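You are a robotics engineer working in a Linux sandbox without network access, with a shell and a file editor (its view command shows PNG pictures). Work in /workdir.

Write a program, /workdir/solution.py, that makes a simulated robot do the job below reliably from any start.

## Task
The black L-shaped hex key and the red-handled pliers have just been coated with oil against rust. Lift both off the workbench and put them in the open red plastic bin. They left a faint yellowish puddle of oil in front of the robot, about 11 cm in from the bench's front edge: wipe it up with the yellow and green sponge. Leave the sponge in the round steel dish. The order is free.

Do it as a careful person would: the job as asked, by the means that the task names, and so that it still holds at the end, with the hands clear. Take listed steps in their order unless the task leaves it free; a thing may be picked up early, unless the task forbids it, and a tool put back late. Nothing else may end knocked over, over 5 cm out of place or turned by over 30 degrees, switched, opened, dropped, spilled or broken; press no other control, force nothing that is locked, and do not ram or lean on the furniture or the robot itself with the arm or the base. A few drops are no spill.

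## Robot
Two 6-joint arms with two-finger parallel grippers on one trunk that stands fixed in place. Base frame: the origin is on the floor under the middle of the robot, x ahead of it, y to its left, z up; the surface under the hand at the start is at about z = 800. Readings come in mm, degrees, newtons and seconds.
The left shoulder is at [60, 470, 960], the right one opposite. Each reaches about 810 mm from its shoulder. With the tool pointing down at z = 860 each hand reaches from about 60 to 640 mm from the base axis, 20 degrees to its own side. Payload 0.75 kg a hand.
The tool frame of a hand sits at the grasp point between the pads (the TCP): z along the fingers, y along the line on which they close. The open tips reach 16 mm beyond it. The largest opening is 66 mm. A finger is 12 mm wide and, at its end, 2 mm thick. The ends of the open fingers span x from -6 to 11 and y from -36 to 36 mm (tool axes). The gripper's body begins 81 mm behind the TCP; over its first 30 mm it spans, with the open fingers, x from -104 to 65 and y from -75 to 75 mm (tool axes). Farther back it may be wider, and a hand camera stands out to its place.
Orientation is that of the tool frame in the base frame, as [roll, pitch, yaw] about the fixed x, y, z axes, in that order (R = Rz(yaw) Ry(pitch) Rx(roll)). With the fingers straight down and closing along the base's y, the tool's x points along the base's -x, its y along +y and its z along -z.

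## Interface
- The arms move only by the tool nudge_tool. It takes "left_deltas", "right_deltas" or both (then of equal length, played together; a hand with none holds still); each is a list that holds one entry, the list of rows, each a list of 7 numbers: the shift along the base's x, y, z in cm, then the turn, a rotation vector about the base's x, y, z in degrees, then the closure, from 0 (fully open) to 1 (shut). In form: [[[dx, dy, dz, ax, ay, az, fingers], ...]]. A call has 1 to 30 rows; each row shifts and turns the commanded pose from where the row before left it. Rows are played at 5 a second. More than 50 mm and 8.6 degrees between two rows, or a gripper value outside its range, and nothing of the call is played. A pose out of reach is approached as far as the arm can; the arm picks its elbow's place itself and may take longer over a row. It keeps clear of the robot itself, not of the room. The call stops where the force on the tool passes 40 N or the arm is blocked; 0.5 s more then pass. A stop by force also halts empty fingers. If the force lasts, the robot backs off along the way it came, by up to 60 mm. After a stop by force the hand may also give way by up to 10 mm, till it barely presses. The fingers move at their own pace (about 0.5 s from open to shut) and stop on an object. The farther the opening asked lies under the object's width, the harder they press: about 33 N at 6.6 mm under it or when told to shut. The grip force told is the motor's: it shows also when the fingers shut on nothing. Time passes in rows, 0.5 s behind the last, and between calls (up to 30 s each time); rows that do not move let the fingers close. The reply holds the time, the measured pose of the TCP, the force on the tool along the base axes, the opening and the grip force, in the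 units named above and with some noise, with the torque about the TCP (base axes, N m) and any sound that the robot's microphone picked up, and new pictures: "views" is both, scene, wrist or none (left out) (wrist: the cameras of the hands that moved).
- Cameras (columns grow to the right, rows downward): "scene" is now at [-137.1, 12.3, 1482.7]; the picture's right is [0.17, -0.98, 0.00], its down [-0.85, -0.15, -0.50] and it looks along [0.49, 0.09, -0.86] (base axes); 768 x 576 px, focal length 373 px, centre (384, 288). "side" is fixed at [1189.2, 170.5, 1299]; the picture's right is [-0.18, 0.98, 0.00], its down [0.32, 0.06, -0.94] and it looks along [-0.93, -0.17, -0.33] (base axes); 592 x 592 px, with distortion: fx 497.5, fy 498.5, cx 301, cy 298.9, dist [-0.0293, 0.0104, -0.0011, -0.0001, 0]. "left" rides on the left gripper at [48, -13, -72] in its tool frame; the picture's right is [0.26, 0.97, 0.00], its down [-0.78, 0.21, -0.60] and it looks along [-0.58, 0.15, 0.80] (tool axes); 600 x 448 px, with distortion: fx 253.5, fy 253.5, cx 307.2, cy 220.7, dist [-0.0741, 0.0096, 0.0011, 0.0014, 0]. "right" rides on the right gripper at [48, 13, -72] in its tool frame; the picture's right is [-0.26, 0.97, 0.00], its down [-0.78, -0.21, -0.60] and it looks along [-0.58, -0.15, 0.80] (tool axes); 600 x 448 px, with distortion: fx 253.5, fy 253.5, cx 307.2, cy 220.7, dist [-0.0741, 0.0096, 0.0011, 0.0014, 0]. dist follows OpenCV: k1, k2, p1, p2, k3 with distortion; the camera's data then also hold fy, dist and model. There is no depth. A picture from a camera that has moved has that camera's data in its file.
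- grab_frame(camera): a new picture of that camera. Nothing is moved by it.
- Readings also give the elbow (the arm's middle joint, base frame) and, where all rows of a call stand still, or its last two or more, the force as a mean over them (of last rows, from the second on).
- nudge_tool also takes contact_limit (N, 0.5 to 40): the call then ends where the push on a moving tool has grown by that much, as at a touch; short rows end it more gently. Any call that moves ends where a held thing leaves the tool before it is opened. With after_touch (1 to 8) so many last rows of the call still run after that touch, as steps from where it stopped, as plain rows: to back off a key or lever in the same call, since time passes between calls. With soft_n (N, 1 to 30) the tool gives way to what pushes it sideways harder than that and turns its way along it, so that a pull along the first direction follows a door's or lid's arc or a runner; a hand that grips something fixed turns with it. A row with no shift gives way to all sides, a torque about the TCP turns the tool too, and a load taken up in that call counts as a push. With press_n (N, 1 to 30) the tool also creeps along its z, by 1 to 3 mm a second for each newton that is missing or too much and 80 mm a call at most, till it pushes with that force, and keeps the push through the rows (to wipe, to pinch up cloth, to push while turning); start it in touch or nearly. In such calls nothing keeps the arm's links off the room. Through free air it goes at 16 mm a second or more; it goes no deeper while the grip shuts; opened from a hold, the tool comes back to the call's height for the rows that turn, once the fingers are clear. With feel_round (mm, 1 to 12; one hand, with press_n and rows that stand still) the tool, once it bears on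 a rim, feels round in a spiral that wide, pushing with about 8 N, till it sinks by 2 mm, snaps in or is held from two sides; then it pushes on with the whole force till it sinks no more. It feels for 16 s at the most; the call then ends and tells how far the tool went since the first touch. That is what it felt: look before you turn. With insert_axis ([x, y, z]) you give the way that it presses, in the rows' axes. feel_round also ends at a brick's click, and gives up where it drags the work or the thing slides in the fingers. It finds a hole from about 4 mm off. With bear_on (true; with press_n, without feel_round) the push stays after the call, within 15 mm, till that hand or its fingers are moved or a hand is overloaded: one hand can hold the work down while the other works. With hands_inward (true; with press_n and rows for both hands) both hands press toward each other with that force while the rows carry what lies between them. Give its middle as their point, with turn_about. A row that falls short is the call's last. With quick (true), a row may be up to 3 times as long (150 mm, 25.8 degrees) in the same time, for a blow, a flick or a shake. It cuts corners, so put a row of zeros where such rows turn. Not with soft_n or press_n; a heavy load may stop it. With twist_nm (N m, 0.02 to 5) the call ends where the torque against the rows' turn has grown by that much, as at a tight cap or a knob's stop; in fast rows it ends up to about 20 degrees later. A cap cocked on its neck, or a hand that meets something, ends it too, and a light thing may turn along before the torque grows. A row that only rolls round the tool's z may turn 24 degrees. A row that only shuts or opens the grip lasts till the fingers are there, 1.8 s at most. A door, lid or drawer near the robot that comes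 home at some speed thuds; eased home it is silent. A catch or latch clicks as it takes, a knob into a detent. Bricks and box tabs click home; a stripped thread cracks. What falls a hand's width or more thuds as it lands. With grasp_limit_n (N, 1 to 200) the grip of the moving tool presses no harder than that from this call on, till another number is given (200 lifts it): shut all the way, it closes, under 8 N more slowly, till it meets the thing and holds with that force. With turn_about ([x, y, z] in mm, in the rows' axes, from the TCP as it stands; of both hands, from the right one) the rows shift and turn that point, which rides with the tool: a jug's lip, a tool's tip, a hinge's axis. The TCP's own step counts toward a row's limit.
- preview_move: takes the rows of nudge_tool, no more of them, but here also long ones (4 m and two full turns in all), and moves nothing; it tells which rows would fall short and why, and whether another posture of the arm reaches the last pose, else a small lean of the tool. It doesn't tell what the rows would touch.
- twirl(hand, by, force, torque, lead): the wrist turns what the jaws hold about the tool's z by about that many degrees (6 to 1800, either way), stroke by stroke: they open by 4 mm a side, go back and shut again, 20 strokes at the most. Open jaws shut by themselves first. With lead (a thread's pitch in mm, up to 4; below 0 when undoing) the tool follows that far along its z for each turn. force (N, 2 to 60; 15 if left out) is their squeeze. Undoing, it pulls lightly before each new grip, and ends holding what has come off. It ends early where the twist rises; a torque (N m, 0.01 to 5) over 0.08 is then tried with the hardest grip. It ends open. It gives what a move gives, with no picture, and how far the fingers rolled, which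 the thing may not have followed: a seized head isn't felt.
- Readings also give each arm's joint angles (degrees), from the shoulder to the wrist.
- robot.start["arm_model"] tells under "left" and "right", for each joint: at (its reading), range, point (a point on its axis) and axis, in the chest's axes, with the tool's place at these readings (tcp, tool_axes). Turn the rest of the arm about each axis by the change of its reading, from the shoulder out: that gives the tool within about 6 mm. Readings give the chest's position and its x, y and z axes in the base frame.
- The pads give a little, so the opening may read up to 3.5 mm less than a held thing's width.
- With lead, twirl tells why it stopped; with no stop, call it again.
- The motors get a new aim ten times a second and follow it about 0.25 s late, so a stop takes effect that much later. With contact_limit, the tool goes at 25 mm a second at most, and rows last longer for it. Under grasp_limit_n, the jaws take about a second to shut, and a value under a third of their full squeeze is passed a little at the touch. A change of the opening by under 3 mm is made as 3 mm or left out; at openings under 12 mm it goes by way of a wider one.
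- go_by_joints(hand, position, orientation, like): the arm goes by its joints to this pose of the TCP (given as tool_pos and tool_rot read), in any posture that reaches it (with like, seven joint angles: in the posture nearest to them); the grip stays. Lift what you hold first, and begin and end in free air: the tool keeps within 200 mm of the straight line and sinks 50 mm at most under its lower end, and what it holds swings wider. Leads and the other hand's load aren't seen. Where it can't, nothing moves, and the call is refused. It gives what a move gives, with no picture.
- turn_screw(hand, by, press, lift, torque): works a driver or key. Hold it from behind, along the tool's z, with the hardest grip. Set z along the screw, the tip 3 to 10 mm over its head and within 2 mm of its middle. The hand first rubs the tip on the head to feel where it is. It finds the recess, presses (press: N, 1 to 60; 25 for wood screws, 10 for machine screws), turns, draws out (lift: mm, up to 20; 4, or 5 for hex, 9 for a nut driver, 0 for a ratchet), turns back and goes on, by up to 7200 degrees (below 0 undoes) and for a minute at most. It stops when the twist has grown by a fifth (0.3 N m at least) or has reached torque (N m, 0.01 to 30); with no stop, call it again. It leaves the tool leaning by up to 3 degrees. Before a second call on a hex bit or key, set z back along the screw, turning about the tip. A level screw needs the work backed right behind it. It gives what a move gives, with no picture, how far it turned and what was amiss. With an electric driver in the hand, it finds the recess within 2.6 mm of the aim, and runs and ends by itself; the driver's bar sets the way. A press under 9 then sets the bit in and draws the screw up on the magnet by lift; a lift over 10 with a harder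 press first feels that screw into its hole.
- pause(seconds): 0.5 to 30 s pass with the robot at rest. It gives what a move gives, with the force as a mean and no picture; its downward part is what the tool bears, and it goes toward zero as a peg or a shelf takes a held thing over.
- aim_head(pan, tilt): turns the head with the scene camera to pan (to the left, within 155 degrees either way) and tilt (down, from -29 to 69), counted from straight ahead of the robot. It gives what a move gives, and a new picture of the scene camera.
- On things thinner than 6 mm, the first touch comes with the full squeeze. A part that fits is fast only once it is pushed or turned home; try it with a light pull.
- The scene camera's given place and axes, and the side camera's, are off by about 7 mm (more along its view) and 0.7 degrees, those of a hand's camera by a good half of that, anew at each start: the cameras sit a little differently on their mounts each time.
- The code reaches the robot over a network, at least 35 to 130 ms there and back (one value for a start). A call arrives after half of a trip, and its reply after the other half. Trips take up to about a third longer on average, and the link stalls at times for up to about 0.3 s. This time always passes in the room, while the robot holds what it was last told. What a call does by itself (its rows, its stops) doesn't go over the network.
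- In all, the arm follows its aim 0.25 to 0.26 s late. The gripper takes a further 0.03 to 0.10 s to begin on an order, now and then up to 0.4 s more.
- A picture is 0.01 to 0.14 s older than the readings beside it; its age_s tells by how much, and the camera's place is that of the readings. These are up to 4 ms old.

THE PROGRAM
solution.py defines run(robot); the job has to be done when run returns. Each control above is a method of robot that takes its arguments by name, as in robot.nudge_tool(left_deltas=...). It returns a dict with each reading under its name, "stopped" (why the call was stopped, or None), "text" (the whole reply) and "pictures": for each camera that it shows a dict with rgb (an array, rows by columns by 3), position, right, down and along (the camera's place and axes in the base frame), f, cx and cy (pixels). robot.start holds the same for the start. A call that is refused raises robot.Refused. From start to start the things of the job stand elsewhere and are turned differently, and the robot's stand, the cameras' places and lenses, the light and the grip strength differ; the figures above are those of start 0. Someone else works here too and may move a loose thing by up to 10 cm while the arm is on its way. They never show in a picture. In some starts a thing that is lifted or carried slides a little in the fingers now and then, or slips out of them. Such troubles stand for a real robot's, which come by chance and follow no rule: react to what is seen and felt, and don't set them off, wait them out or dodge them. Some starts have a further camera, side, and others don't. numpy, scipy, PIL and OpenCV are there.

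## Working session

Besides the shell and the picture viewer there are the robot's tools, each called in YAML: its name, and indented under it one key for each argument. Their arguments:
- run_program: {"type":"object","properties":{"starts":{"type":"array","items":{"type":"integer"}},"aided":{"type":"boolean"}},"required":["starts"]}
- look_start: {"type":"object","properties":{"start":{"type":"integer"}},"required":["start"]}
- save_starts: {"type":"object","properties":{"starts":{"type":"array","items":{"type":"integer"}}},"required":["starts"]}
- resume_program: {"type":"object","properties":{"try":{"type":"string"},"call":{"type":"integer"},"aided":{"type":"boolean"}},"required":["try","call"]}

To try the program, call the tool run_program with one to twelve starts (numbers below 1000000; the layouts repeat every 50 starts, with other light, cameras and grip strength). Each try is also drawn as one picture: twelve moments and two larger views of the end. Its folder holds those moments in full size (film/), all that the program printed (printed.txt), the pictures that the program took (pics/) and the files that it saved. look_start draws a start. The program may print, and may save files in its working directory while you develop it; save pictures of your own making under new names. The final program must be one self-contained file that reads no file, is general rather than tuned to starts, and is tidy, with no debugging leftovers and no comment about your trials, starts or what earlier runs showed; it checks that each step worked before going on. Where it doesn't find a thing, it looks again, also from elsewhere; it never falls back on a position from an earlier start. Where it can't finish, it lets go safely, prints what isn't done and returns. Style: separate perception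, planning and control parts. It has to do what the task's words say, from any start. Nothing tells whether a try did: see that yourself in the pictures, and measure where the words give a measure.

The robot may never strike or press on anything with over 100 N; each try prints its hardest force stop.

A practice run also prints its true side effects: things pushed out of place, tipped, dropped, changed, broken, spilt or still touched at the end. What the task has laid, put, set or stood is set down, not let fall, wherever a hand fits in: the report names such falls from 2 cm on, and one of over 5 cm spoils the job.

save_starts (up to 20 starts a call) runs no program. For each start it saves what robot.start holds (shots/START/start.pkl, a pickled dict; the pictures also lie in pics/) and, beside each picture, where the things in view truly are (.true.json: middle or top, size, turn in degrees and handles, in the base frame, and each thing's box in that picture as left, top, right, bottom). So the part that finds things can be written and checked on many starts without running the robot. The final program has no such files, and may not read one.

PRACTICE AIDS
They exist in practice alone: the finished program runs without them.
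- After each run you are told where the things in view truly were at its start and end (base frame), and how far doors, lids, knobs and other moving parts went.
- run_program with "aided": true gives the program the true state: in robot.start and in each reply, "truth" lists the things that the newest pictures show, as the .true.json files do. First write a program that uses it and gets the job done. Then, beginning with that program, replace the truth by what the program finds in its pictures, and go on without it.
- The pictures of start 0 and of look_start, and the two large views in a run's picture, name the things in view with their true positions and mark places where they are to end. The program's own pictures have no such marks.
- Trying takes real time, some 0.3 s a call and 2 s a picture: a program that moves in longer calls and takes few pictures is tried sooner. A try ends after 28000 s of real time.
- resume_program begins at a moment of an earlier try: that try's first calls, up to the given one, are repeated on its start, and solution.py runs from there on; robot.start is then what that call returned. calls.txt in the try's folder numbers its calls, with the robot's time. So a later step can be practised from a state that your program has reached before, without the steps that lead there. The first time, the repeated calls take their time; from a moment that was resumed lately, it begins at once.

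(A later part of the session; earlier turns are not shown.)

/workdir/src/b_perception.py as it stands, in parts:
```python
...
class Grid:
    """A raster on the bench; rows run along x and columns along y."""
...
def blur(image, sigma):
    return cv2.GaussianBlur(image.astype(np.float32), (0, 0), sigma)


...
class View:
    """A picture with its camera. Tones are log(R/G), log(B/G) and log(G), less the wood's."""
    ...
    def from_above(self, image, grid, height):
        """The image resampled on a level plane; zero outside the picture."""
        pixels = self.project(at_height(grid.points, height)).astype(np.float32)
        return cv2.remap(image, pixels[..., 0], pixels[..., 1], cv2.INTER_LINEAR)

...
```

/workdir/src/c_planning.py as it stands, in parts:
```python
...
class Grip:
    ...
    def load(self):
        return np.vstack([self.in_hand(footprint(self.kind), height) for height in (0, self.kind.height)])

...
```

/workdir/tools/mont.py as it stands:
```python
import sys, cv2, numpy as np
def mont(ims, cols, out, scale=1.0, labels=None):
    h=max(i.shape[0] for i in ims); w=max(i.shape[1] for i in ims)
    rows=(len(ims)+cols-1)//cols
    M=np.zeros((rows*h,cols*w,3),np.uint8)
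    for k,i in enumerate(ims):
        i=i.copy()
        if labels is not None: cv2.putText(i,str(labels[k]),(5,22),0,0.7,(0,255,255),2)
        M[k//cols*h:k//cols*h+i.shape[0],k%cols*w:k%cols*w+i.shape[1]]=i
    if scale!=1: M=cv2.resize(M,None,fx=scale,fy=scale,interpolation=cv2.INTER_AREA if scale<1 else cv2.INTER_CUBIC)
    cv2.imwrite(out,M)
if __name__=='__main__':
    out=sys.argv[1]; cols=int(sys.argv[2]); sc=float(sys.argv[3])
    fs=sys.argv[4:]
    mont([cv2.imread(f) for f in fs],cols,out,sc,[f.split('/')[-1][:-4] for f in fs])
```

View /workdir/runs/005_start0/film.png

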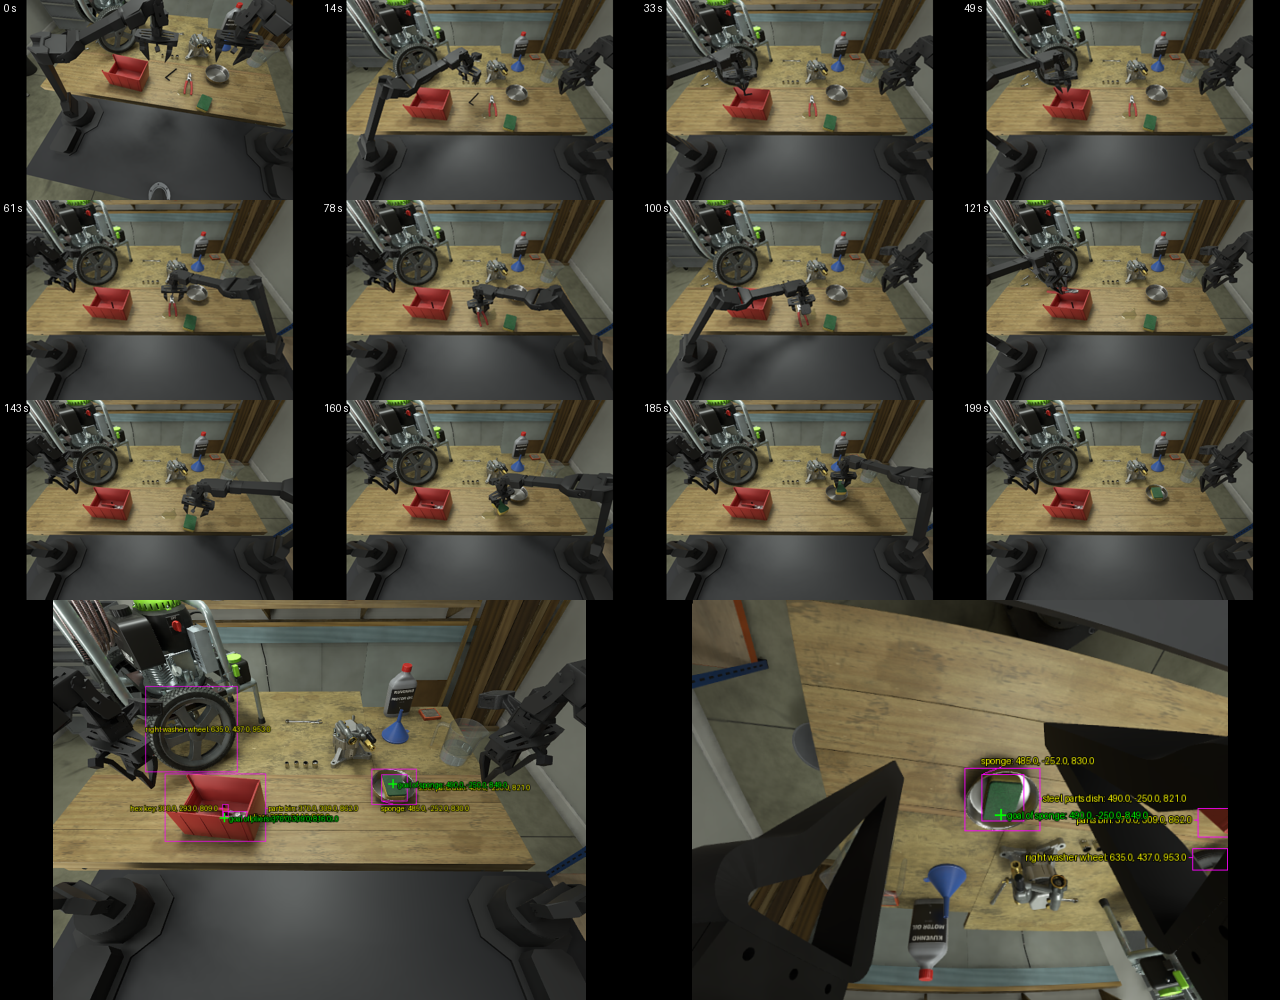

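```bash
cd /workdir; cut -c1-230 runs/005_start0/printed.txt | head -150
```

```text
    #1 t2 left 8 rows [ -4.9 281.6 -14.8] {} -> w 65.9 g 0.1 F [10.8, -4.9, 5.7]  
      goal [ 265.  380. 1080.] [-25.   0.   0.] err [ 3.4 -3.2  3.3] [-0.1 -0.6  0.7]
    #2 t4 right 6 rows [ -36.1 -196.8  -15.9] {} -> w 65.9 g 0.0 F [9.3, 4.6, 6.2]  
      goal [ 265. -380. 1080.] [25.  0.  0.] err [1.9 2.7 2.3] [-0.2  0.5  0.6]
      truth hex key [459.0, 33.0, 805.0] y-124.0 t0; parts bin [370.0, 309.0, 862.0] y174.0 t0; pliers [401.0, -88.0, 808.0] y0.0 t1; sponge [264.0, -176.0, 816.0] yNone tNone
  survey #4 moved=True bin(377.2,308.3,83.1,1 m0.96 v1.00) dish(494.7,-256.7,-4.3,1 m0.74 v1.00) sponge(265.8,-178.4,-18.0,1 m0.74 v1.00) pliers(424.3,-83.3,-0.6,1 m0.75 v1.00) hex key(431.3,72.2,325.4,-1 m0.72 v1.00) 1.5s
  plan_drop left hex key at (42, 0) turn 0 lean -8 roll 0 open 38: 4.3 [370.5 303.  812.5] [383.1   7.4   3.1] 0.4s
  plan_drop left hex key at (42, 0) turn 0 lean -16 roll 0 open 38: 6.6 [370.5 303.  822.2] [383.1   7.4   3.1] 0.3s
  plan_drop left hex key at (42, 0) turn 0 lean -24 roll 0 open 38: 8.9 [382.9 355.9 832.1] [383.1   0.    0. ] 0.3s
  plan_drop left hex key at (28, 0) turn 0 lean 0 roll 0 open 38: 7.8 [363.1 291.9 810.1] [383.1   7.4   3.1] 0.2s
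  plan_drop right hex key at (0, 22) turn 90 lean -24 roll 0 open 38: inf  0.2s
  plan_rest right hex key at (0, 22) turn 90 lean -24 roll 0 open 38: 0.2 [380.  58. 802.] [90. 24. -0.] 0.2s
  plan_drop right hex key at (0, 22) turn 90 lean -16 roll 0 open 38: inf  0.0s
  plan_rest right hex key at (0, 22) turn 90 lean -16 roll 0 open 38: 0.2 [380.   38.  801.4] [90. 16. -0.] 0.2s
  plan_drop right hex key at (0, 22) turn 90 lean -32 roll 0 open 38: inf  0.0s
  plan_rest right hex key at (0, 22) turn 90 lean -32 roll 0 open 38: 0.1 [400.   58.  802.6] [90. 32. -0.] 0.2s
PICK left hex key at (42, 0) turn 0 lean -8 roll 0 open 38 cost 4.7 [465.9  48.4 800.7] [325.4  -4.5  -6.6]
    #5 t14 left 16 rows [ 195.8 -329.  -122.2] {} -> w 65.9 g 0.0 F [-17.0, 19.5, -5.2]  
      goal [465.9  48.4 959.8] [-34.6  -6.9  -8.8] err [-5.6  7.8 -2.3] [0.1 0.5 0.3]
  survey #6 moved=False  0.3s
    #7 t15 left 1 rows [0. 0. 0.] {'views': 'wrist'} -> w 65.9 g 0.0 F [-16.5, 17.5, -5.0]  
      truth hex key [459.0, 33.0, 805.0] y-124.0 t0; parts bin [370.0, 309.0, 862.0] y174.0 t0; pliers [401.0, -88.0, 808.0] y0.0 t1; sponge [264.0, -176.0, 816.0] yNone tNone
  look left ok=True shift [ 5.1 -1.9  0. ] twist [-0.8 -0.3 -0.5] pose [466.2  53.4 957.8] [-34.9  -7.4  -8.9] offs [array([-0.4, -0.8,  1.9])] 0.3s
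  track hex key(431.3,72.2,325.4,-1 m0.72 v1.00) -> hex key(434.1,71.8,324.9,-1 m0.79 v0.91) 0.0s
    #8 t18 left 9 rows [   2.8   -6.5 -108.9] {} -> w 38.1 g 0.1 F [4.2, -3.5, 5.5]  
      goal [468.4  47.6 849. ] [-35.1  -4.6  -6.5] err [ 1.6 -2.4  5.3] [-0.4 -0.7 -0.7]
    #9 t18 left 1 rows [0. 0. 0.] {'views': 'wrist'} -> w 38.1 g 0.0 F [3.3, -2.9, 5.3]  
      truth hex key [459.0, 33.0, 805.0] y-124.0 t0; parts bin [370.0, 309.0, 862.0] y174.0 t0; pliers [401.0, -88.0, 808.0] y0.0 t1; sponge [264.0, -176.0, 816.0] yNone tNone
  look left ok=True shift [ 6.2 -3.  -0.8] twist [-0.6 -0.2 -0.1] pose [471.1  44.  853. ] [-35.   -5.1  -7.2] offs [array([-0.4, -0.8,  1.9])] 0.1s
  track hex key(434.1,71.8,324.9,-1 m0.79 v0.91) -> hex key(434.6,70.7,325.2,-1 m0.66 v0.98) 0.0s
    #10 t20 left 3 rows [ -1.8   2.6 -18. ] {'contact_limit': 15} -> w 38.1 g 0.1 F [4.8, -3.8, 5.9]  
      goal [469.1  46.7 835. ] [-34.8  -4.6  -6.6] err [-0.8 -0.7  0.8] [0.3 0.1 0.2]
    #11 t21 left 2 rows [ 0.8  0.8 -9.4] {'contact_limit': 15} -> w 38.1 g 0.0 F [3.3, -5.2, 4.7]  
      goal [469.1  46.7 826.4] [-34.8  -4.6  -6.6] err [-0.9 -0.9 -0. ] [0.2 0.  0.1]
    #12 t22 left 2 rows [ 0.9  0.9 -8. ] {'contact_limit': 15} -> w 38.1 g 0.0 F [3.0, -4.2, 5.9]  
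      goal [469.1  46.7 818.4] [-34.8  -4.6  -6.6] err [ 0.9  0.  -0.2] [-0.2 -0.1  0. ]
    #13 t23 left 4 rows [ -0.9  -0.  -19.5] {'contact_limit': 10} -> w 37.8 g 0.1 F [6.5, -7.5, 10.8]  
      goal [469.1  46.7 798.7] [-34.8  -4.6  -6.6] err [0.5 0.8 2.2] [ 0.1 -0.   0. ]
    #14 t25 left 5 rows [0. 0. 0.] {} -> w 8.3 g 32.7 F [7.7, -7.3, 11.0]  
    #15 t27 left 6 rows [ 0.   0.  50.7] {} -> w 8.3 g 33.4 F [-0.5, 1.9, -9.8]  
      goal [469.7  46.6 851.7] [-34.9  -4.9  -6.8] err [ -6.3   7.5 -35.6] [0.1 2.5 2.2]
  plan_drop left hex key at (42, 0) turn 0 lean -8 roll 0 open 38: 4.3 [370.5 303.  812.5] [383.1   7.4   3.1] 0.2s
    #16 t30 left 9 rows [ -1.4   1.5 169.3] {} -> w 8.3 g 33.1 F [-4.5, 5.1, -8.9]  
      goal [463.3  54.1 985.2] [-34.7  -7.6  -9.5] err [ 7.6 -7.1  4.9] [ 0.  -0.3 -0.2]
    #17 t33 left 12 rows [-96.4 255.6 -21.6] {} -> w 8.3 g 32.9 F [14.2, -8.6, 1.1]  
      goal [370.5 303.  969.2] [23.1  7.4  3.1] err [ 1.2 -1.5 19.2] [-1.   1.4 -1.9]
  survey #18 moved=False  0.3s
    #19 t34 left 1 rows [0. 0. 0.] {'views': 'wrist'} -> w 8.3 g 33.0 F [12.3, -8.5, 2.3]  
      truth hex key [377.0, 292.0, 990.0] y-68.0 t10; parts bin [370.0, 309.0, 862.0] y174.0 t0; pliers [401.0, -88.0, 808.0] y0.0 t1; sponge [264.0, -176.0, 816.0] yNone tNone
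  look left ok=True shift [ 4.2 -1.6 -0. ] twist [-0.7 -0.3 -0.1] pose [368.7 304.  989.4] [22.3  8.7  1.2] offs [array([-0.4, -0.8,  1.9])] 0.1s
    #20 t36 left 4 rows [  2.3  -0.5 -30.1] {} -> w 8.3 g 33.2 F [1.5, -1.8, 6.6]  
      goal [370.5 303.  959.4] [23.1  7.4  3.1] err [-1.3  1.6 12.5] [ 0.3 -0.4 -1.6]
    #21 t36 left 2 rows [ 1.8 -1.7 -8.1] {'contact_limit': 15} -> w 8.3 g 33.1 F [-6.3, 3.1, -0.1]  
      goal [370.5 303.  963.9] [23.1  7.4  3.1] err [-1.5  1.  -2.8] [ 0.4 -0.1  0.2]
    #22 t43 left 30 rows [   1.5   -1.1 -149.6] {'contact_limit': 10} -> w 8.3 g 32.7 F [2.4, -2.9, 7.4]  
      goal [370.5 303.  811.5] [23.1  7.4  3.1] err [ 0.2 -0.7  2.2] [ 0.2 -0.4  0. ]
    #23 t46 left 4 rows [0. 0. 0.] {} -> w 22.1 g 0.1 F [2.1, 0.1, 0.3]  
    #24 t48 left 9 rows [  0.    0.  172.6] {} -> w 22.1 g 0.0 F [0.6, -0.2, -9.8]  
      goal [371.3 302.6 986. ] [23.2  7.   3. ] err [ -2.    1.8 -16.2] [0.2 1.4 2.1]
    #25 t49 left 1 rows [0. 0. 0.] {'views': 'wrist'} -> w 22.1 g 0.0 F [1.3, 0.6, -9.2]  
      truth hex key [379.0, 293.0, 809.0] y-66.0 t0; parts bin [370.0, 309.0, 862.0] y174.0 t0; pliers [401.0, -88.0, 808.0] y0.0 t1; sponge [264.0, -176.0, 816.0] yNone tNone
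  look left ok=True shift [ 7.4 -2.4  0.2] twist [-0.8  0.5  0. ] pose [372.6 303.4 971.2] [23.4  8.2  5.8] offs [array([-0.4, -0.8,  1.9])] 0.1s
  plan_drop left pliers at (-14, 0) turn 180 lean 32 roll 4 open 66: 12.4 [376.4 302.3 840. ] [83.1 -9.9  1.2] 0.3s
  plan_drop right pliers at (-14, 0) turn 0 lean 0 roll 0 open 66: inf  0.2s
  plan_rest right pliers at (-14, 0) turn 0 lean 0 roll 0 open 66: 0.4 [346.5  -3.6 800. ] [15.  0.  0.] 0.1s
  plan_drop right pliers at (-14, 0) turn 0 lean -8 roll 0 open 66: inf  0.0s
  plan_rest right pliers at (-14, 0) turn 0 lean -8 roll 0 open 66: 0.4 [367.9  13.  800.7] [30.   4.  -6.9] 0.1s
  plan_drop right pliers at (-14, 0) turn 0 lean 8 roll 0 open 66: inf  0.0s
  plan_rest right pliers at (-14, 0) turn 0 lean 8 roll 0 open 66: 0.4 [333.5  -3.6 800.7] [165.   -2.1  -7.7] 0.1s
  plan_drop right pliers at (-14, 0) turn 180 lean 0 roll 0 open 66: inf  0.0s
  plan_rest right pliers at (-14, 0) turn 180 lean 0 roll 0 open 66: 0.4 [329.9 -10.1 800. ] [405.   0.   0.] 0.1s
PICK right pliers at (-14, 0) turn 0 lean 0 roll 0 open 66 cost 16.4 [410.3 -83.1 800. ] [-0.6  0.   0. ]
    #26 t53 left 9 rows [-109.2   75.6  109.2] {} -> w 22.1 g 0.1 F [10.0, -4.7, 6.3]  
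      goal [ 265.  380. 1080.] [-25.   0.   0.] err [ 5.3 -3.5 11.1] [ 0.1 -1.7  0.1]
    #27 t56 right 14 rows [ 147.   295.2 -182.4] {} -> w 65.9 g 0.1 F [-15.4, -16.8, -3.8]  
      goal [410.3 -83.1 900. ] [-0.6  0.   0. ] err [-1.5 -5.6 -1.8] [ 0.7 -0.6 -0.2]
  survey #28 moved=False  0.3s
    #29 t57 right 1 rows [0. 0. 0.] {'views': 'wrist'} -> w 65.9 g 0.1 F [-14.6, -16.5, -2.9]  
      truth hex key [379.0, 293.0, 809.0] y-66.0 t0; parts bin [370.0, 309.0, 862.0] y174.0 t0; pliers [401.0, -88.0, 808.0] y0.0 t1; sponge [264.0, -176.0, 816.0] yNone tNone
  look right ok=True shift [3.8 0.3 3.2] twist [ 1.5 -1.1 -2.8] pose [413.3 -87.7 901.3] [-2.7  0.8 -1.4] offs [array([-1.9, -2.3, -2.2])] 0.3s
  track pliers(424.3,-83.3,-0.6,1 m0.75 v1.00) -> pliers(427.8,-83.8,0.0,1 m0.85 v0.76) 0.0s
    #30 t59 right 4 rows [  0.8   4.3 -44.4] {} -> w 65.9 g 0.2 F [3.8, 3.3, 5.1]  
      goal [413.8 -83.8 857. ] [0. 0. 0.] err [2.9 2.6 4.1] [-0.5  0.2 -0.5]
    #31 t60 right 1 rows [0. 0. 0.] {'views': 'wrist'} -> w 65.9 g 0.1 F [2.5, 1.9, 5.0]  
      truth hex key [379.0, 293.0, 809.0] y-66.0 t0; parts bin [370.0, 309.0, 862.0] y174.0 t0; pliers [401.0, -88.0, 808.0] y0.0 t1; sponge [264.0, -176.0, 816.0] yNone tNone
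  look right ok=True shift [4.3 1.  2.7] twist [ 1.5 -1.1 -2.9] pose [417.1 -80.6 859.8] [-0.6  0.2 -0.4] offs [array([-1.9, -2. , -2.3])] 0.2s
  track pliers(427.8,-83.8,0.0,1 m0.85 v0.76) -> pliers(428.7,-83.8,-0.5,1 m0.83 v0.72) 0.0s
    #32 t61 right 3 rows [ -2.3  -3.  -17.4] {'contact_limit': 15} -> w 65.9 g 0.1 F [3.7, 3.1, 5.4]  
      goal [414.7 -83.7 842.4] [-0.5  0.   0. ] err [-1.5 -0.4  1.3] [-0.1 -0.1 -0.1]
    #33 t62 right 2 rows [ 1.5  0.4 -9.4] {'contact_limit': 15} -> w 65.9 g 0.1 F [3.0, 2.7, 6.2]  
      goal [414.7 -83.7 834.4] [-0.5  0.   0. ] err [-1.1  1.1 -0.7] [-0.1  0.   0.1]
    #34 t63 right 2 rows [ 1.1 -1.1 -8. ] {'contact_limit': 15} -> w 65.9 g 0.1 F [2.1, 3.7, 5.9]  
      goal [414.7 -83.7 825.7] [-0.5  0.   0. ] err [-0.4  0.8  0. ] [-0.1  0.   0.1]
    #35 t65 right 6 rows [  0.4  -0.8 -27.7] {'contact_limit': 10} -> w 65.9 g 0.0 F [5.4, 7.3, 12.5]  
      goal [414.7 -83.7 798. ] [-0.5  0.   0. ] err [ 0.1 -0.3  3.7] [-0.1  0.1  0.1]
    #36 t67 right 5 rows [0. 0. 0.] {} -> w 47.4 g 32.6 F [4.8, 3.4, 14.5]  
    #37 t68 right 5 rows [ 0.   0.  49.4] {} -> w 47.4 g 33.2 F [-1.1, -0.4, -10.9]  
      goal [415.6 -86.1 851. ] [-0.2 -0.1 -0. ] err [ -6.   -5.8 -34.9] [-0.1 -2.3  2.3]
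  plan_drop right pliers at (-14, 0) turn 0 lean 0 roll 0 open 66: inf  0.0s
  plan_rest right pliers at (-14, 0) turn 0 lean 0 roll 0 open 66: 0.4 [346.5  -3.6 800. ] [15.  0.  0.] 0.1s
    #38 t70 right 3 rows [ 0.   0.  44.9] {} -> w 47.4 g 33.2 F [-0.7, -1.1, -11.1]  
      goal [409.6 -91.8 861. ] [-0.3 -2.3  2.3] err [1.9 2.4 0.7] [ 0.1  0.1 -0. ]
    #39 t72 right 6 rows [-65.8  86.2 -16.5] {} -> w 47.4 g 33.4 F [-13.2, -23.2, -4.0]  
      goal [346.5  -3.6 845. ] [15.  0.  0.] err [ 4.   1.9 23.6] [-0.2  2.2 -1.1]
  survey #40 moved=False  0.3s
    #41 t73 right 1 rows [0. 0. 0.] {'views': 'wrist'} -> w 47.4 g 33.1 F [-14.1, -21.0, -3.7]  
      truth hex key [379.0, 293.0, 809.0] y-66.0 t0; parts bin [370.0, 309.0, 862.0] y174.0 t0; pliers [337.0, -8.0, 875.0] y15.0 t3; sponge [264.0, -176.0, 816.0] yNone tNone
  look right ok=True shift [2.2 2.8 3.6] twist [ 1.7 -0.9 -2.7] pose [348.2   0.5 869.7] [15.   2.4 -0.9] offs [array([-1.9, -2. , -2.3])] 0.1s
    #42 t74 right 4 rows [ -1.5  -3.4 -30.1] {} -> w 47.4 g 33.0 F [3.5, 3.9, 3.5]  
      goal [346.5  -3.6 839.7] [15.  0.  0.] err [0.  1.8 4.9] [ 0.3  0.4 -0. ]
    #43 t75 right 2 rows [-0.  -1.7 -8. ] {'contact_limit': 15} -> w 47.4 g 33.2 F [2.5, 4.0, 4.9]  
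      goal [346.5  -3.6 836.6] [15.  0.  0.] err [-0.6  0.8 -0.8] [ 0.3  0.3 -0.1]
    #44 t78 right 8 rows [  0.7  -0.7 -36.9] {'contact_limit': 10} -> w 47.4 g 33.6 F [-1.6, -1.4, -0.4] STOP stopped in row 8 (right hand): the force on the tool changed by as much as was asked; the commanded pose now lies on the
      goal [346.5  -3.6 799. ] [15.  0.  0.] err [-0.7 -0.2  3.1] [-0.1  0.2 -0.1]
    #45 t80 right 4 rows [0. 0. 0.] {} -> w 58.2 g 0.1 F [-10.9, -16.4, -0.6]  
  plan_drop left pliers at (-14, 0) turn 180 lean 0 roll 0 open 66: 11.0 [377.2 308.3 834. ] [83.1  0.   0. ] 0.1s
  plan_drop left pliers at (-14, 0) turn 0 lean 0 roll 0 open 66: 11.0 [377.2 308.3 834. ] [83.1  0.   0. ] 0.1s
  plan_drop left pliers at (-14, 0) turn 0 lean -8 roll 0 open 66: 11.3 [377.2 308.3 834. ] [83.1  0.   0. ] 0.1s
  plan_drop left pliers at (-14, 0) turn 180 lean 8 roll 0 open 66: 11.3 [377.2 308.3 834. ] [83.1  0.   0. ] 0.1s
  plan_drop right pliers at (-14, 0) turn 0 lean 0 roll 0 open 66: inf  0.0s
  plan_rest right pliers at (-14, 0) turn 0 lean 0 roll 0 open 66: 0.1 [346.5  -3.6 800. ] [15.  0.  0.] 0.1s
  plan_drop right pliers at (-14, 0) turn 0 lean -8 roll 0 open 66: inf  0.0s
  plan_rest right pliers at (-14, 0) turn 0 lean -8 roll 0 open 66: 0.0 [353.    7.9 800.7] [60.   6.9 -4. ] 0.1s
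  plan_drop right pliers at (-14, 0) turn 180 lean 0 roll 0 open 66: inf  0.0s
  plan_rest right pliers at (-14, 0) turn 180 lean 0 roll 0 open 66: 0.1 [346.5   3.6 800. ] [525.   0.   0.] 0.1s
  plan_drop right pliers at (-14, 0) turn 180 lean 8 roll 0 open 66: inf  0.0s
  plan_rest right pliers at (-14, 0) turn 180 lean 8 roll 0 open 66: 0.0 [346.5   3.6 800.7] [525.   -2.1  -7.7] 0.1s
PICK left pliers at (-14, 0) turn 180 lean 0 roll 0 open 66 cost 11.0 [345.7  -3.8 800. ] [194.9   0.    0. ]
    #46 t83 right 10 rows [ -0.5  -0.9 181.9] {} -> w 58.2 g 0.1 F [-6.6, -10.0, -8.5]  
      goal [344.3  -6.4 986. ] [15.   2.4 -1.5] err [  2.9   3.6 -12. ] [-0.1 -0.9  0.4]
    #47 t86 right 12 rows [ -82.2 -376.2  105.8] {} -> w 58.2 g 0.1 F [9.9, 5.9, 7.2]  
      goal [ 265. -380. 1080.] [25.  0.  0.] err [ 4.8  4.4 20.1] [-0.2  2.2 -0.1]
    #48 t93 left 30 rows [  66.4 -358.9 -122.3] {} -> w 65.9 g 0.0 F [-12.3, 21.3, -7.3]  
    #49 t94 left 2 rows [  4.5 -23.   -8.2] {} -> w 65.9 g 0.1 F [-14.1, 25.1, -8.3]  
      goal [345.7  -3.8 959.9] [-165.1   -1.2   -0.7] err [ 0.2  2.2 -5.5] [0.5 0.3 1.1]
  survey #50 moved=False  0.3s
    #51 t95 left 1 rows [0. 0. 0.] {'views': 'wrist'} -> w 65.9 g 0.1 F [-14.6, 24.8, -7.5]  
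      truth hex key [379.0, 293.0, 809.0] y-66.0 t0; parts bin [370.0, 309.0, 862.0] y174.0 t0; pliers [333.0, -14.0, 808.0] y15.0 t1; sponge [264.0, -176.0, 816.0] yNone tNone
  look left ok=True shift [ 1.  -2.6  0.4] twist [-0.3 -0.5 -0.2] pose [339.8  -2.5 954.6] [-165.1   -0.3   -0.6] offs [array([-0.7, -1. ,  2.4])] 0.2s
  track pliers(359.3,-0.2,14.9,1 m1.00 v1.00) -> pliers(352.6,-4.8,14.4,1 m0.86 v1.00) 0.2s
    #52 t97 left 8 rows [ -0.6  -5.8 -97.6] {} -> w 65.9 g 0.0 F [2.3, -5.0, 5.7]  
      goal [339.   -8.3 857. ] [-165.6    0.     0. ] err [-0.8 -0.1  5.3] [-0.  -0.1 -0.3]
    #53 t98 left 1 rows [0. 0. 0.] {'views': 'wrist'} -> w 65.9 g 0.0 F [2.1, -3.5, 6.7]  
      truth hex key [379.0, 293.0, 809.0] y-66.0 t0; parts bin [370.0, 309.0, 862.0] y174.0 t0; pliers [333.0, -14.0, 808.0] y15.0 t1; sponge [264.0, -176.0, 816.0] yNone tNone
  look left ok=True shift [ 3.1 -2.7 -0.3] twist [-0.2 -0.1  0.1] pose [340.2  -8.3 860.7] [-165.4   -0.     0.1] offs [array([-1.2, -0.8,  1.6])] 0.2s
  track pliers(352.6,-4.8,14.4,1 m0.86 v1.00) -> pliers(352.1,-5.0,14.4,1 m0.86 v1.00) 0.0s
    #54 t100 left 3 rows [ -1.7  -0.2 -17.8] {'contact_limit': 15} -> w 65.9 g 0.0 F [3.4, -4.6, 5.5]  
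      goal [338.6  -8.5 842.8] [-165.6    0.     0. ] err [ 1.2 -0.5  1.2] [-0.2 -0.   0.2]
    #55 t101 left 2 rows [-1.3  0.5 -9.5] {'contact_limit': 15} -> w 65.9 g 0.0 F [3.4, -3.6, 6.8]  
      goal [338.6  -8.5 834.5] [-165.6    0.     0. ] err [-0.1 -0.2 -0.2] [-0.3  0.  -0. ]
```

```bash
cd /workdir && cut -c1-330 runs/005_start0/printed.txt | sed -n '150,300p' | grep -v "plan_"; ls runs/005_start0/pics | grep png | tr '\n' ' '; grep -m1 STOP runs/005_start0/printed.txt
```

```text
      goal [338.6  -8.5 834.5] [-165.6    0.     0. ] err [-0.1 -0.2 -0.2] [-0.3  0.  -0. ]
    #56 t102 left 2 rows [ 0.1  0.2 -8. ] {'contact_limit': 15} -> w 65.9 g 0.1 F [3.5, -3.9, 6.0]  
      goal [338.6  -8.5 826.4] [-165.6    0.     0. ] err [-0.6  0.9 -0.3] [ 0.2  0.  -0.1]
    #57 t104 left 6 rows [  0.6  -0.9 -28.1] {'contact_limit': 10} -> w 65.9 g 0.0 F [1.8, -6.0, 1.8] STOP stopped in row 6 (left hand): the force on the tool changed by as much as was asked; the commanded pose now lies on the row's line, as far along as the tool got 
      goal [338.6  -8.5 798. ] [-165.6    0.     0. ] err [-0.5 -0.   3.4] [ 0.2 -0.1 -0.1]
    #58 t106 left 5 rows [0. 0. 0.] {} -> w 48.0 g 32.7 F [-3.5, 6.2, 0.4]  
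    #59 t107 left 5 rows [ 0.   0.  49.5] {} -> w 48.0 g 33.2 F [-1.9, 1.0, -11.3]  
      goal [338.   -8.5 851. ] [-165.2   -0.1   -0.1] err [ -2.5   4.6 -23.5] [0.1 2.  1.1]
    #60 t110 left 8 rows [ -0.5   1.  148.3] {} -> w 48.0 g 32.5 F [-4.8, 11.6, -10.1]  
      goal [335.4  -3.9 975.9] [-165.1   -1.5   -0.9] err [ 5.9 -8.2  9.7] [ 0.1 -0.7 -0.7]
    #61 t116 left 30 rows [ 27.4 194.6 -25.7] {} -> w 48.0 g 32.4 F [14.9, -14.7, 1.2]  
    #62 t121 left 20 rows [ 13.2 130.2   0.1] {} -> w 48.0 g 32.8 F [14.3, -6.7, 0.8]  
      goal [377.2 308.3 959.9] [83.1  0.   0. ] err [-2.7 -0.7 13.5] [-0.7  1.2  4.8]
  survey #63 moved=False  0.2s
    #64 t122 left 1 rows [0. 0. 0.] {'views': 'wrist'} -> w 48.0 g 33.2 F [14.4, -7.1, 0.7]  
      truth hex key [379.0, 293.0, 809.0] y-66.0 t0; parts bin [370.0, 309.0, 862.0] y174.0 t0; pliers [364.0, 314.0, 982.0] y-97.0 t5; sponge [264.0, -176.0, 816.0] yNone tNone
  look left ok=False shift [ 3.1 -2.7 -0.3] twist [-0.2 -0.1  0.1] pose [374.2 308.  973.4] [82.5  1.2  4.8] offs [array([-1.2, -0.8,  1.6])] 0.1s
    #65 t124 left 5 rows [  1.6   0.6 -30. ] {} -> w 48.0 g 32.9 F [8.2, -3.1, 2.9]  
      goal [377.2 308.3 943.4] [83.1  0.   0. ] err [-0.5  1.2  7.8] [ 0.4 -0.8 -0.7]
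    #66 t125 left 2 rows [ 0.8 -1.5 -8. ] {'contact_limit': 15} -> w 48.0 g 33.0 F [0.3, -0.7, 4.2]  
      goal [377.2 308.3 943.2] [83.1  0.   0. ] err [0.6 0.1 4.5] [ 0.1 -0.6 -0.9]
    #67 t126 left 1 rows [-0.3 -0.3 -6.5] {'contact_limit': 15} -> w 48.0 g 33.2 F [0.6, 1.0, 3.2]  
      goal [377.2 308.3 941.2] [83.1  0.   0. ] err [ 0.5 -0.5  0. ] [-0.2  0.  -0.1]
    #68 t131 left 22 rows [  -0.4    0.5 -108.3] {'contact_limit': 10} -> w 48.0 g 33.1 F [-2.0, 1.0, 8.4]  
      goal [377.2 308.3 833. ] [83.1  0.   0. ] err [ 0.2 -1.1  2.4] [-0.3 -0.1 -0.3]
    #69 t133 left 4 rows [0. 0. 0.] {} -> w 57.9 g 0.2 F [1.9, -2.3, 1.0]  
    #70 t135 left 8 rows [  0.    0.  150.6] {} -> w 57.9 g 0.1 F [-0.2, -0.2, -8.7]  
      goal [377.4 307.2 986. ] [82.9 -0.1 -0.3] err [ -1.1   1.3 -17.2] [0.  1.2 2.1]
    #71 t136 left 1 rows [0. 0. 0.] {'views': 'wrist'} -> w 57.9 g 0.1 F [1.0, -0.6, -8.7]  
      truth hex key [380.0, 293.0, 809.0] y-66.0 t0; parts bin [370.0, 309.0, 862.0] y174.0 t0; pliers [367.0, 314.0, 820.0] y-97.0 t7; sponge [264.0, -176.0, 816.0] yNone tNone
  look left ok=True shift [ 6.1 -3.7  2.5] twist [-0.9  0.   0.1] pose [379.5 307.3 972.5] [82.9  0.3  1.9] offs [array([-1.2, -0.8,  1.6])] 0.1s
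PICK right sponge at (0, 0) turn 0 lean 0 roll 0 open 66 cost 0.5 [ 265.8 -178.4  811. ] [-18.   0.   0.]
    #72 t141 left 17 rows [-111.9   67.2  107.4] {} -> w 57.9 g 0.0 F [8.8, -5.5, 4.9]  
      goal [ 265.  380. 1080.] [-25.   0.   0.] err [ 3.8 -2.8 11. ] [ 0.4 -1.4  2.3]
    #73 t143 right 9 rows [  -1.6  198.4 -187.8] {} -> w 65.9 g 0.0 F [-7.3, -11.2, -1.8]  
      goal [ 265.8 -178.4  911. ] [-18.   0.   0.] err [-2.1 -5.  -1.4] [ 0.2 -1.2  0.1]
  survey #74 moved=False  0.3s
    #75 t144 right 1 rows [0. 0. 0.] {'views': 'wrist'} -> w 65.9 g 0.1 F [-6.7, -11.2, -3.0]  
      truth hex key [380.0, 293.0, 809.0] y-66.0 t0; parts bin [370.0, 309.0, 862.0] y174.0 t0; pliers [367.0, 314.0, 820.0] y-97.0 t7; sponge [264.0, -176.0, 816.0] yNone tNone
  look right ok=True shift [1.1 1.5 2.4] twist [ 1.4 -1.  -2.9] pose [ 263.  -184.   907.9] [-18.1  -1.5  -0.1] offs [array([-1.9, -2.2, -2.1])] 0.2s
  track sponge(265.8,-178.4,-18.0,1 m0.74 v1.00) -> sponge(267.4,-179.2,-18.4,1 m0.69 v1.00) 0.0s
    #76 t146 right 4 rows [  4.5   4.4 -36. ] {} -> w 65.9 g 0.1 F [1.9, 1.7, 6.3]  
      goal [ 267.4 -179.2  872. ] [-18.4   0.    0. ] err [1.5 3.2 4.4] [ 0.4  0.3 -0.7]
    #77 t147 right 1 rows [0. 0. 0.] {'views': 'wrist'} -> w 65.9 g 0.1 F [0.8, 1.2, 7.0]  
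      truth hex key [380.0, 293.0, 809.0] y-66.0 t0; parts bin [370.0, 309.0, 862.0] y174.0 t0; pliers [367.0, 314.0, 820.0] y-97.0 t7; sponge [264.0, -176.0, 816.0] yNone tNone
  look right ok=True shift [1.3 1.7 3. ] twist [ 1.4 -0.9 -2.9] pose [ 269.1 -176.   876.5] [-18.    0.4  -0.5] offs [array([-1.9, -2.5, -2.5])] 0.2s
  track sponge(267.4,-179.2,-18.4,1 m0.69 v1.00) -> sponge(267.4,-179.2,-18.1,1 m0.67 v1.00) 0.0s
    #78 t148 right 3 rows [ -1.5  -3.1 -18.3] {'contact_limit': 15} -> w 65.9 g 0.1 F [0.7, 2.3, 5.8]  
      goal [ 267.4 -179.2  858.3] [-18.1   0.    0. ] err [-0.3  1.3  0.5] [-0.3  0.2 -0. ]
    #79 t149 right 2 rows [ 0.3 -1.2 -9.4] {'contact_limit': 15} -> w 65.9 g 0.1 F [1.3, 2.8, 6.6]  
      goal [ 267.4 -179.2  849.4] [-18.1   0.    0. ] err [0.2 0.6 0.3] [0.1 0.1 0.1]
    #80 t150 right 2 rows [-0.3 -0.6 -8. ] {'contact_limit': 15} -> w 65.9 g 0.1 F [1.7, 2.2, 5.4]  
      goal [ 267.4 -179.2  841.6] [-18.1   0.    0. ] err [ 0.1 -0.2  0.2] [0.1 0.1 0.1]
    #81 t152 right 7 rows [ -0.2   0.2 -30.8] {'contact_limit': 10} -> w 65.9 g 0.1 F [1.1, 2.3, 6.8]  
      goal [ 267.4 -179.2  811. ] [-18.1   0.    0. ] err [ 0.1 -1.   0.1] [0.1 0.  0. ]
    #82 t154 right 5 rows [0. 0. 0.] {} -> w 41.3 g 7.1 F [-2.1, -0.8, 6.3]  
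    #83 t156 right 6 rows [ 0.  0. 52.] {} -> w 41.3 g 6.7 F [0.1, -0.9, -9.7]  
      goal [ 268.  -180.7  862. ] [-18.   -0.1  -0.1] err [ -5.2  -6.4 -15. ] [ 0.  -1.9  1.6]
  survey #84 moved=False  0.4s
    #85 t158 right 2 rows [ 0.  0. 25.] {} -> w 41.3 g 6.9 F [-0.3, 0.2, -9.0]  
      goal [ 262.7 -187.1  872. ] [-18.   -2.    1.4] err [ 0.8  1.4 -0.4] [-0.  0.  0.]
    #86 t160 right 10 rows [ 82.5  63.8 -15.6] {} -> w 41.3 g 6.5 F [-11.7, -12.6, -0.5]  
      goal [ 346.9 -124.5  856. ] [30.  0.  0.] err [ 0.1  3.  11.2] [-0.4  2.   0.9]
  survey #87 moved=False  0.3s
    #88 t161 right 1 rows [0. 0. 0.] {'views': 'wrist'} -> w 41.3 g 6.5 F [-10.1, -9.9, 0.4]  
      truth hex key [380.0, 293.0, 809.0] y-66.0 t0; parts bin [370.0, 309.0, 862.0] y174.0 t0; pliers [367.0, 314.0, 820.0] y-97.0 t7; sponge [345.0, -119.0, 872.0] yNone tNone
  look right ok=True shift [3.  1.  2.9] twist [ 1.7 -0.8 -3.1] pose [ 349.5 -121.9  866.6] [29.5  2.3  1. ] offs [array([-1.9, -2.5, -2.5])] 0.1s
    #89 t163 right 4 rows [ -2.9  -1.9 -35.6] {} -> w 41.3 g 6.7 F [2.6, 2.4, 4.7]  
      goal [ 346.9 -124.5  831. ] [30.  0.  0.] err [2.9 1.9 4.3] [-0.1  0.5 -0.1]
    #90 t165 right 6 rows [ -2.9  -1.8 -26.3] {'contact_limit': 10} -> w 41.3 g 7.2 F [-2.0, -2.0, 6.4]  
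      goal [ 346.9 -124.5  809. ] [30.  0.  0.] err [-0.6 -0.6  0.7] [-0.1 -0.2  0.2]
    #91 t169 right 19 rows [0.6 0.6 0. ] {'press_n': 4, 'insert_axis': [0, 0, -1]} -> w 41.9 g 9.1 F [4.9, 19.4, 9.6]  
      goal [ 346.9 -124.5  809.7] [30.  0.  0.] err [-8.1 14.8 -6. ] [ 0.8  1.3 -0.2]
    #92 t174 right 21 rows [34.7  0.8 -0.1] {'press_n': 4, 'insert_axis': [0, 0, -1]} -> w 40.6 g 4.6 F [4.8, 20.1, 9.8]  
      goal [ 373.4 -109.2  803.7] [30.  0.  0.] err [-4.5  3.2 -1.6] [0.4 0.1 0.2]
    #93 t176 right 10 rows [  0.    0.  183.9] {} -> w 41.3 g 6.7 F [0.4, 0.8, -8.2]  
      goal [ 369. -106.  986.] [30.4  0.1  0.2] err [ 10.4 -17.6 -26.5] [-1.1 -3.4  1.9]
    #94 t179 right 11 rows [-114.8 -257.6  120.8] {} -> w 41.3 g 6.5 F [10.1, 4.7, 6.0]  
      goal [ 265. -380. 1080.] [25.  0.  0.] err [ 7.8  3.6 21.7] [ 0.1  1.5 -1.6]
  survey #95 moved=False  0.3s
    #96 t184 right 22 rows [ 222.8  118.4 -214.5] {} -> w 41.3 g 6.3 F [-16.4, -8.6, -1.3]  
      goal [ 494.7 -256.7  887.4] [0. 0. 0.] err [-9.9 -5.5 -0.9] [ 0.1 -0.4 -0.2]
  survey #97 moved=False  0.3s
    #98 t186 right 1 rows [0. 0. 0.] {'views': 'wrist'} -> w 41.3 g 6.2 F [-15.5, -8.7, -1.3]  
      truth hex key [380.0, 293.0, 809.0] y-66.0 t0; parts bin [370.0, 309.0, 862.0] y174.0 t0; pliers [367.0, 314.0, 820.0] y-97.0 t7; sponge [483.0, -260.0, 892.0] yNone tNone
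  look right ok=True shift [ 5.8 -4.   2. ] twist [ 1.  -1.8 -2.9] pose [ 489.  -266.9  885.8] [ 0.3 -1.1 -1.3] offs [array([-1.9, -2.5, -2.5])] 0.1s
    #99 t187 right 4 rows [  6.    9.9 -30.1] {} -> w 41.3 g 6.7 F [4.1, 0.8, 4.4]  
      goal [ 494.7 -256.7  855.8] [0. 0. 0.] err [3.4 1.4 3.4] [-0.1  0.1 -0.6]
    #100 t188 right 2 rows [-3.3 -1.4 -8. ] {'contact_limit': 15} -> w 41.3 g 6.9 F [0.2, 1.0, 4.7]  
      goal [ 494.7 -256.7  851.3] [0. 0. 0.] err [-0.8  0.8 -0.3] [ 0.   0.1 -0.1]
    #101 t190 right 8 rows [  0.8  -0.8 -38. ] {'contact_limit': 10} -> w 41.3 g 7.5 F [-3.1, -1.1, 8.7]  
      goal [ 494.7 -256.7  813. ] [0. 0. 0.] err [-0.1  1.2  4.6] [ 0.   0.3 -0.1]
    #102 t192 right 4 rows [0. 0. 0.] {} -> w 65.9 g 0.0 F [-2.3, 0.0, 8.2]  
    #103 t194 right 7 rows [  0.   0. 120.] {} -> w 65.9 g 0.1 F [-0.3, 0.3, -8.2]  
      goal [ 494.3 -255.   936. ] [0.1 0.3 0. ] err [ -4.1  -2.7 -27. ] [ 0.1 -1.2  2.9]
    #104 t195 right 1 rows [0. 0. 0.] {'views': 'wrist'} -> w 65.9 g 0.2 F [-0.3, -0.2, -8.9]  
      truth hex key [380.0, 293.0, 809.0] y-66.0 t0; parts bin [370.0, 309.0, 862.0] y174.0 t0; pliers [367.0, 314.0, 820.0] y-97.0 t7; sponge [485.0, -252.0, 830.0] yNone tNone
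  look right ok=True shift [ 6.  -3.6  2.7] twist [ 0.8 -1.8 -2.9] pose [ 490.8 -257.1  910.8] [ 0.2 -1.   2.8] offs [array([-1.9, -2.5, -2.5])] 0.3s
    #105 t197 right 4 rows [ 0.   0.  75.2] {} -> w 65.9 g 0.0 F [0.1, -0.3, -7.9]  
      goal [ 490.8 -257.1  986. ] [ 0.2 -1.   2.8] err [ 3.5  2.3 -1. ] [0. 0. 0.]
    #106 t199 right 9 rows [-230.5 -123.8   95.2] {} -> w 65.9 g 0.0 F [8.7, 4.8, 7.9]  
      goal [ 265. -380. 1080.] [25.  0.  0.] err [ 6.1  2.1 21.1] [-0.5  1.7 -1.5]
  survey #107 moved=True bin(377.2,308.3,83.1,1 m0.96 v1.00) 0.3s
000_left.png 000_right.png 000_scene.png 000_side.png 003_scene.png 004_scene.png 007_scene.png 008_left.png 010_left.png 022_scene.png 023_left.png 030_left.png 035_scene.png 036_right.png 038_right.png 049_scene.png 050_right.png 062_scene.png 063_left.png 065_left.png 078_scene.png 079_left.png 087_left.png 091_scene.png 092_right.png 094_right.png 102_scene.png 105_scene.png 106_right.png 115_scene.png 117_scene.png 118_right.png 124_right.png 128_scene.png     #44 t78 right 8 rows [  0.7  -0.7 -36.9] {'contact_limit': 10} -> w 47.4 g 33.6 F [-1.6, -1.4, -0.4] STOP stopped in row 8 (right hand): the force on the tool changed by as much as was asked; the commanded pose now lies on the row's line, as far along as the tool got 
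```

```bash
cd /workdir && head -12 runs/005_start0/calls.txt | cut -c1-200; cat > tools/rv.py <<'E'
import json,cv2,numpy as np
def pic(run,name):
    j=json.load(open(f'/workdir/runs/{run}/pics/{name}.json')); j['rgb']=cv2.imread(f'/workdir/runs/{run}/pics/{name}.png')[...,::-1].copy(); return j
E
cat runs/005_start0/pics/091_scene.json | head -40; python3 - <<'E'
import sys; sys.path.insert(0,'tools')
from mont import mont; import cv2
R='runs/005_start0/pics/'
a=[cv2.resize(cv2.imread(R+n+'.png')[220:380,330:580],None,fx=2.4,fy=2.8,interpolation=cv2.INTER_CUBIC) for n in ('004_scene','091_scene','128_scene')]
b=[cv2.imread(R+n+'.png') for n in ('087_left','106_right','124_right')]
mont(a+b,3,'view/a.png',0.9,['004','091','128','087','106','124'])
E
```

```text
1 2.2 s nudge_tool
2 4.0 s nudge_tool
3 5.2 s aim_head
4 5.3 s grab_frame
5 13.7 s nudge_tool
6 13.8 s grab_frame
7 14.9 s nudge_tool
8 17.6 s nudge_tool
9 18.4 s nudge_tool
10 19.9 s nudge_tool
11 20.8 s nudge_tool
12 21.8 s nudge_tool
{"position": [-124.8, -0.0, 1495.8], "right": [-0.0007, -1.0, 0.0], "down": [-0.7665, 0.0005, -0.6423], "along": [0.6423, -0.0004, -0.7665], "f": 373.4, "cx": 384.0, "cy": 288.0, "age_s": 0.044}
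```

View /workdir/view/a.png

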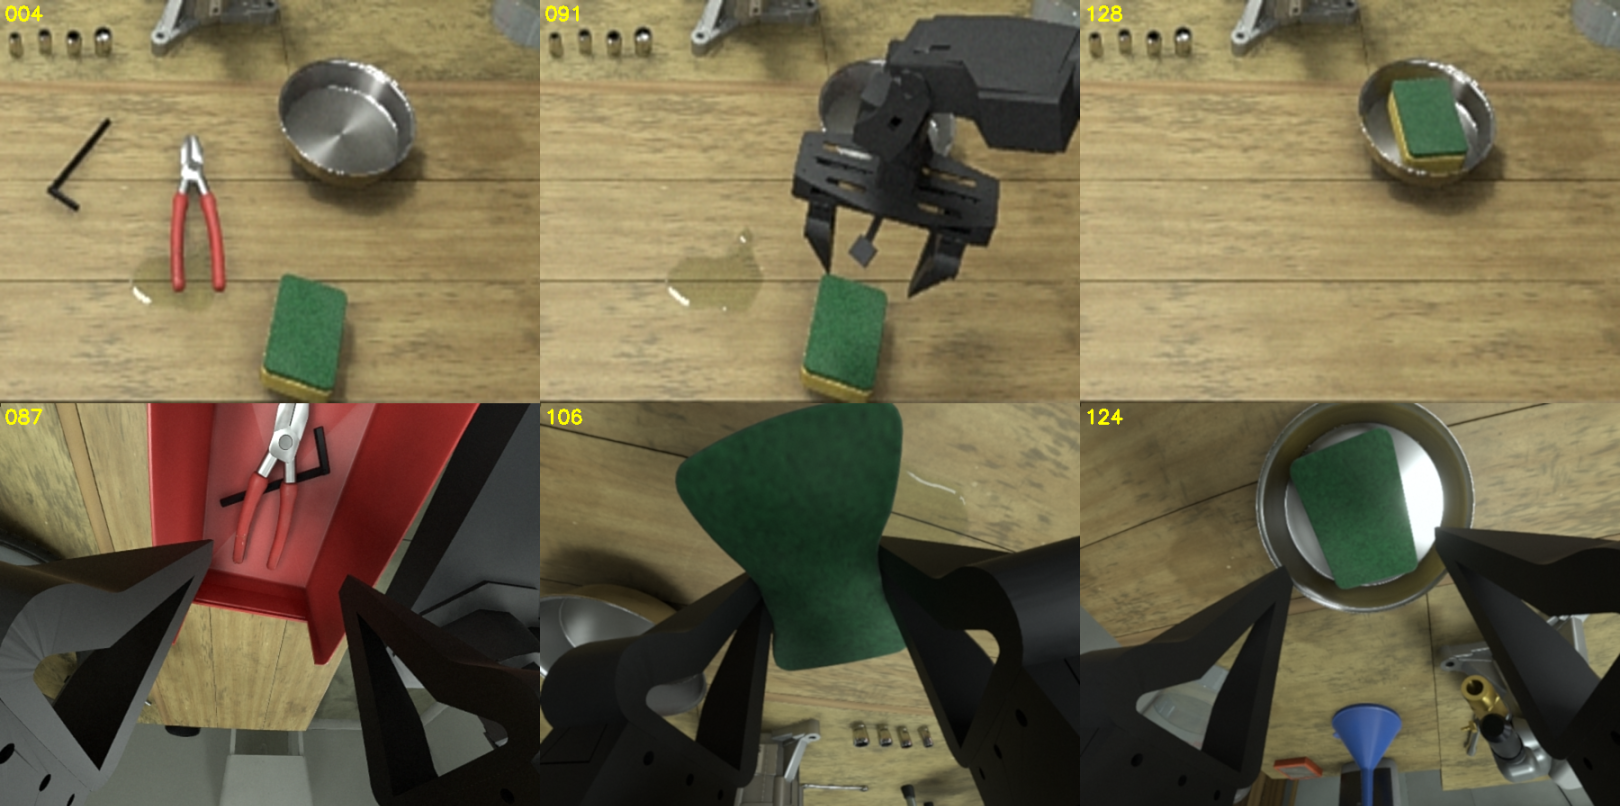

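```bash
cd /workdir && cat > tools/t_oil.py <<'E'
import sys; sys.path.insert(0,'tools')
from rv import pic; from mont import mont; from geo import load
exec("\n".join(open(f'src/{p}.py').read() for p in ['a_models','b_perception']))
np.set_printoptions(precision=3,suppress=True,linewidth=200)
g=Grid((400,-50),(200,250),1.5)
A=View(pic('005_start0','091_scene')); B=View(pic('005_start0','128_scene'))
a=A.from_above(A.tones,g,0); b=B.from_above(B.tones,g,0)
m=np.linalg.norm(g.points-[325,-55],axis=-1)<15
print('wood',A.wood_tone,'oil',a[m].mean(0),'clean',b[m].mean(0),'diff',(a-b)[m].mean(0), 'sd',a[m].std(0))
ims=[]
for t in (a,b):
    for c,k in ((0,0.08),(1,0.2),(2,0.4)):
        ims.append(cv2.cvtColor(np.clip(128+blur(t[...,c],1.5)/k*128,0,255).astype(np.uint8)[::-1,::-1].copy(),cv2.COLOR_GRAY2BGR))
mont(ims,3,'view/a.png',1.4)
E
python3 tools/t_oil.py
```

```text
wood [ 0.105 -0.342  5.061] oil [-0.021 -0.075 -0.109] clean [-0.007  0.029  0.049] diff [-0.014 -0.104 -0.159] sd [0.01  0.015 0.063]
```

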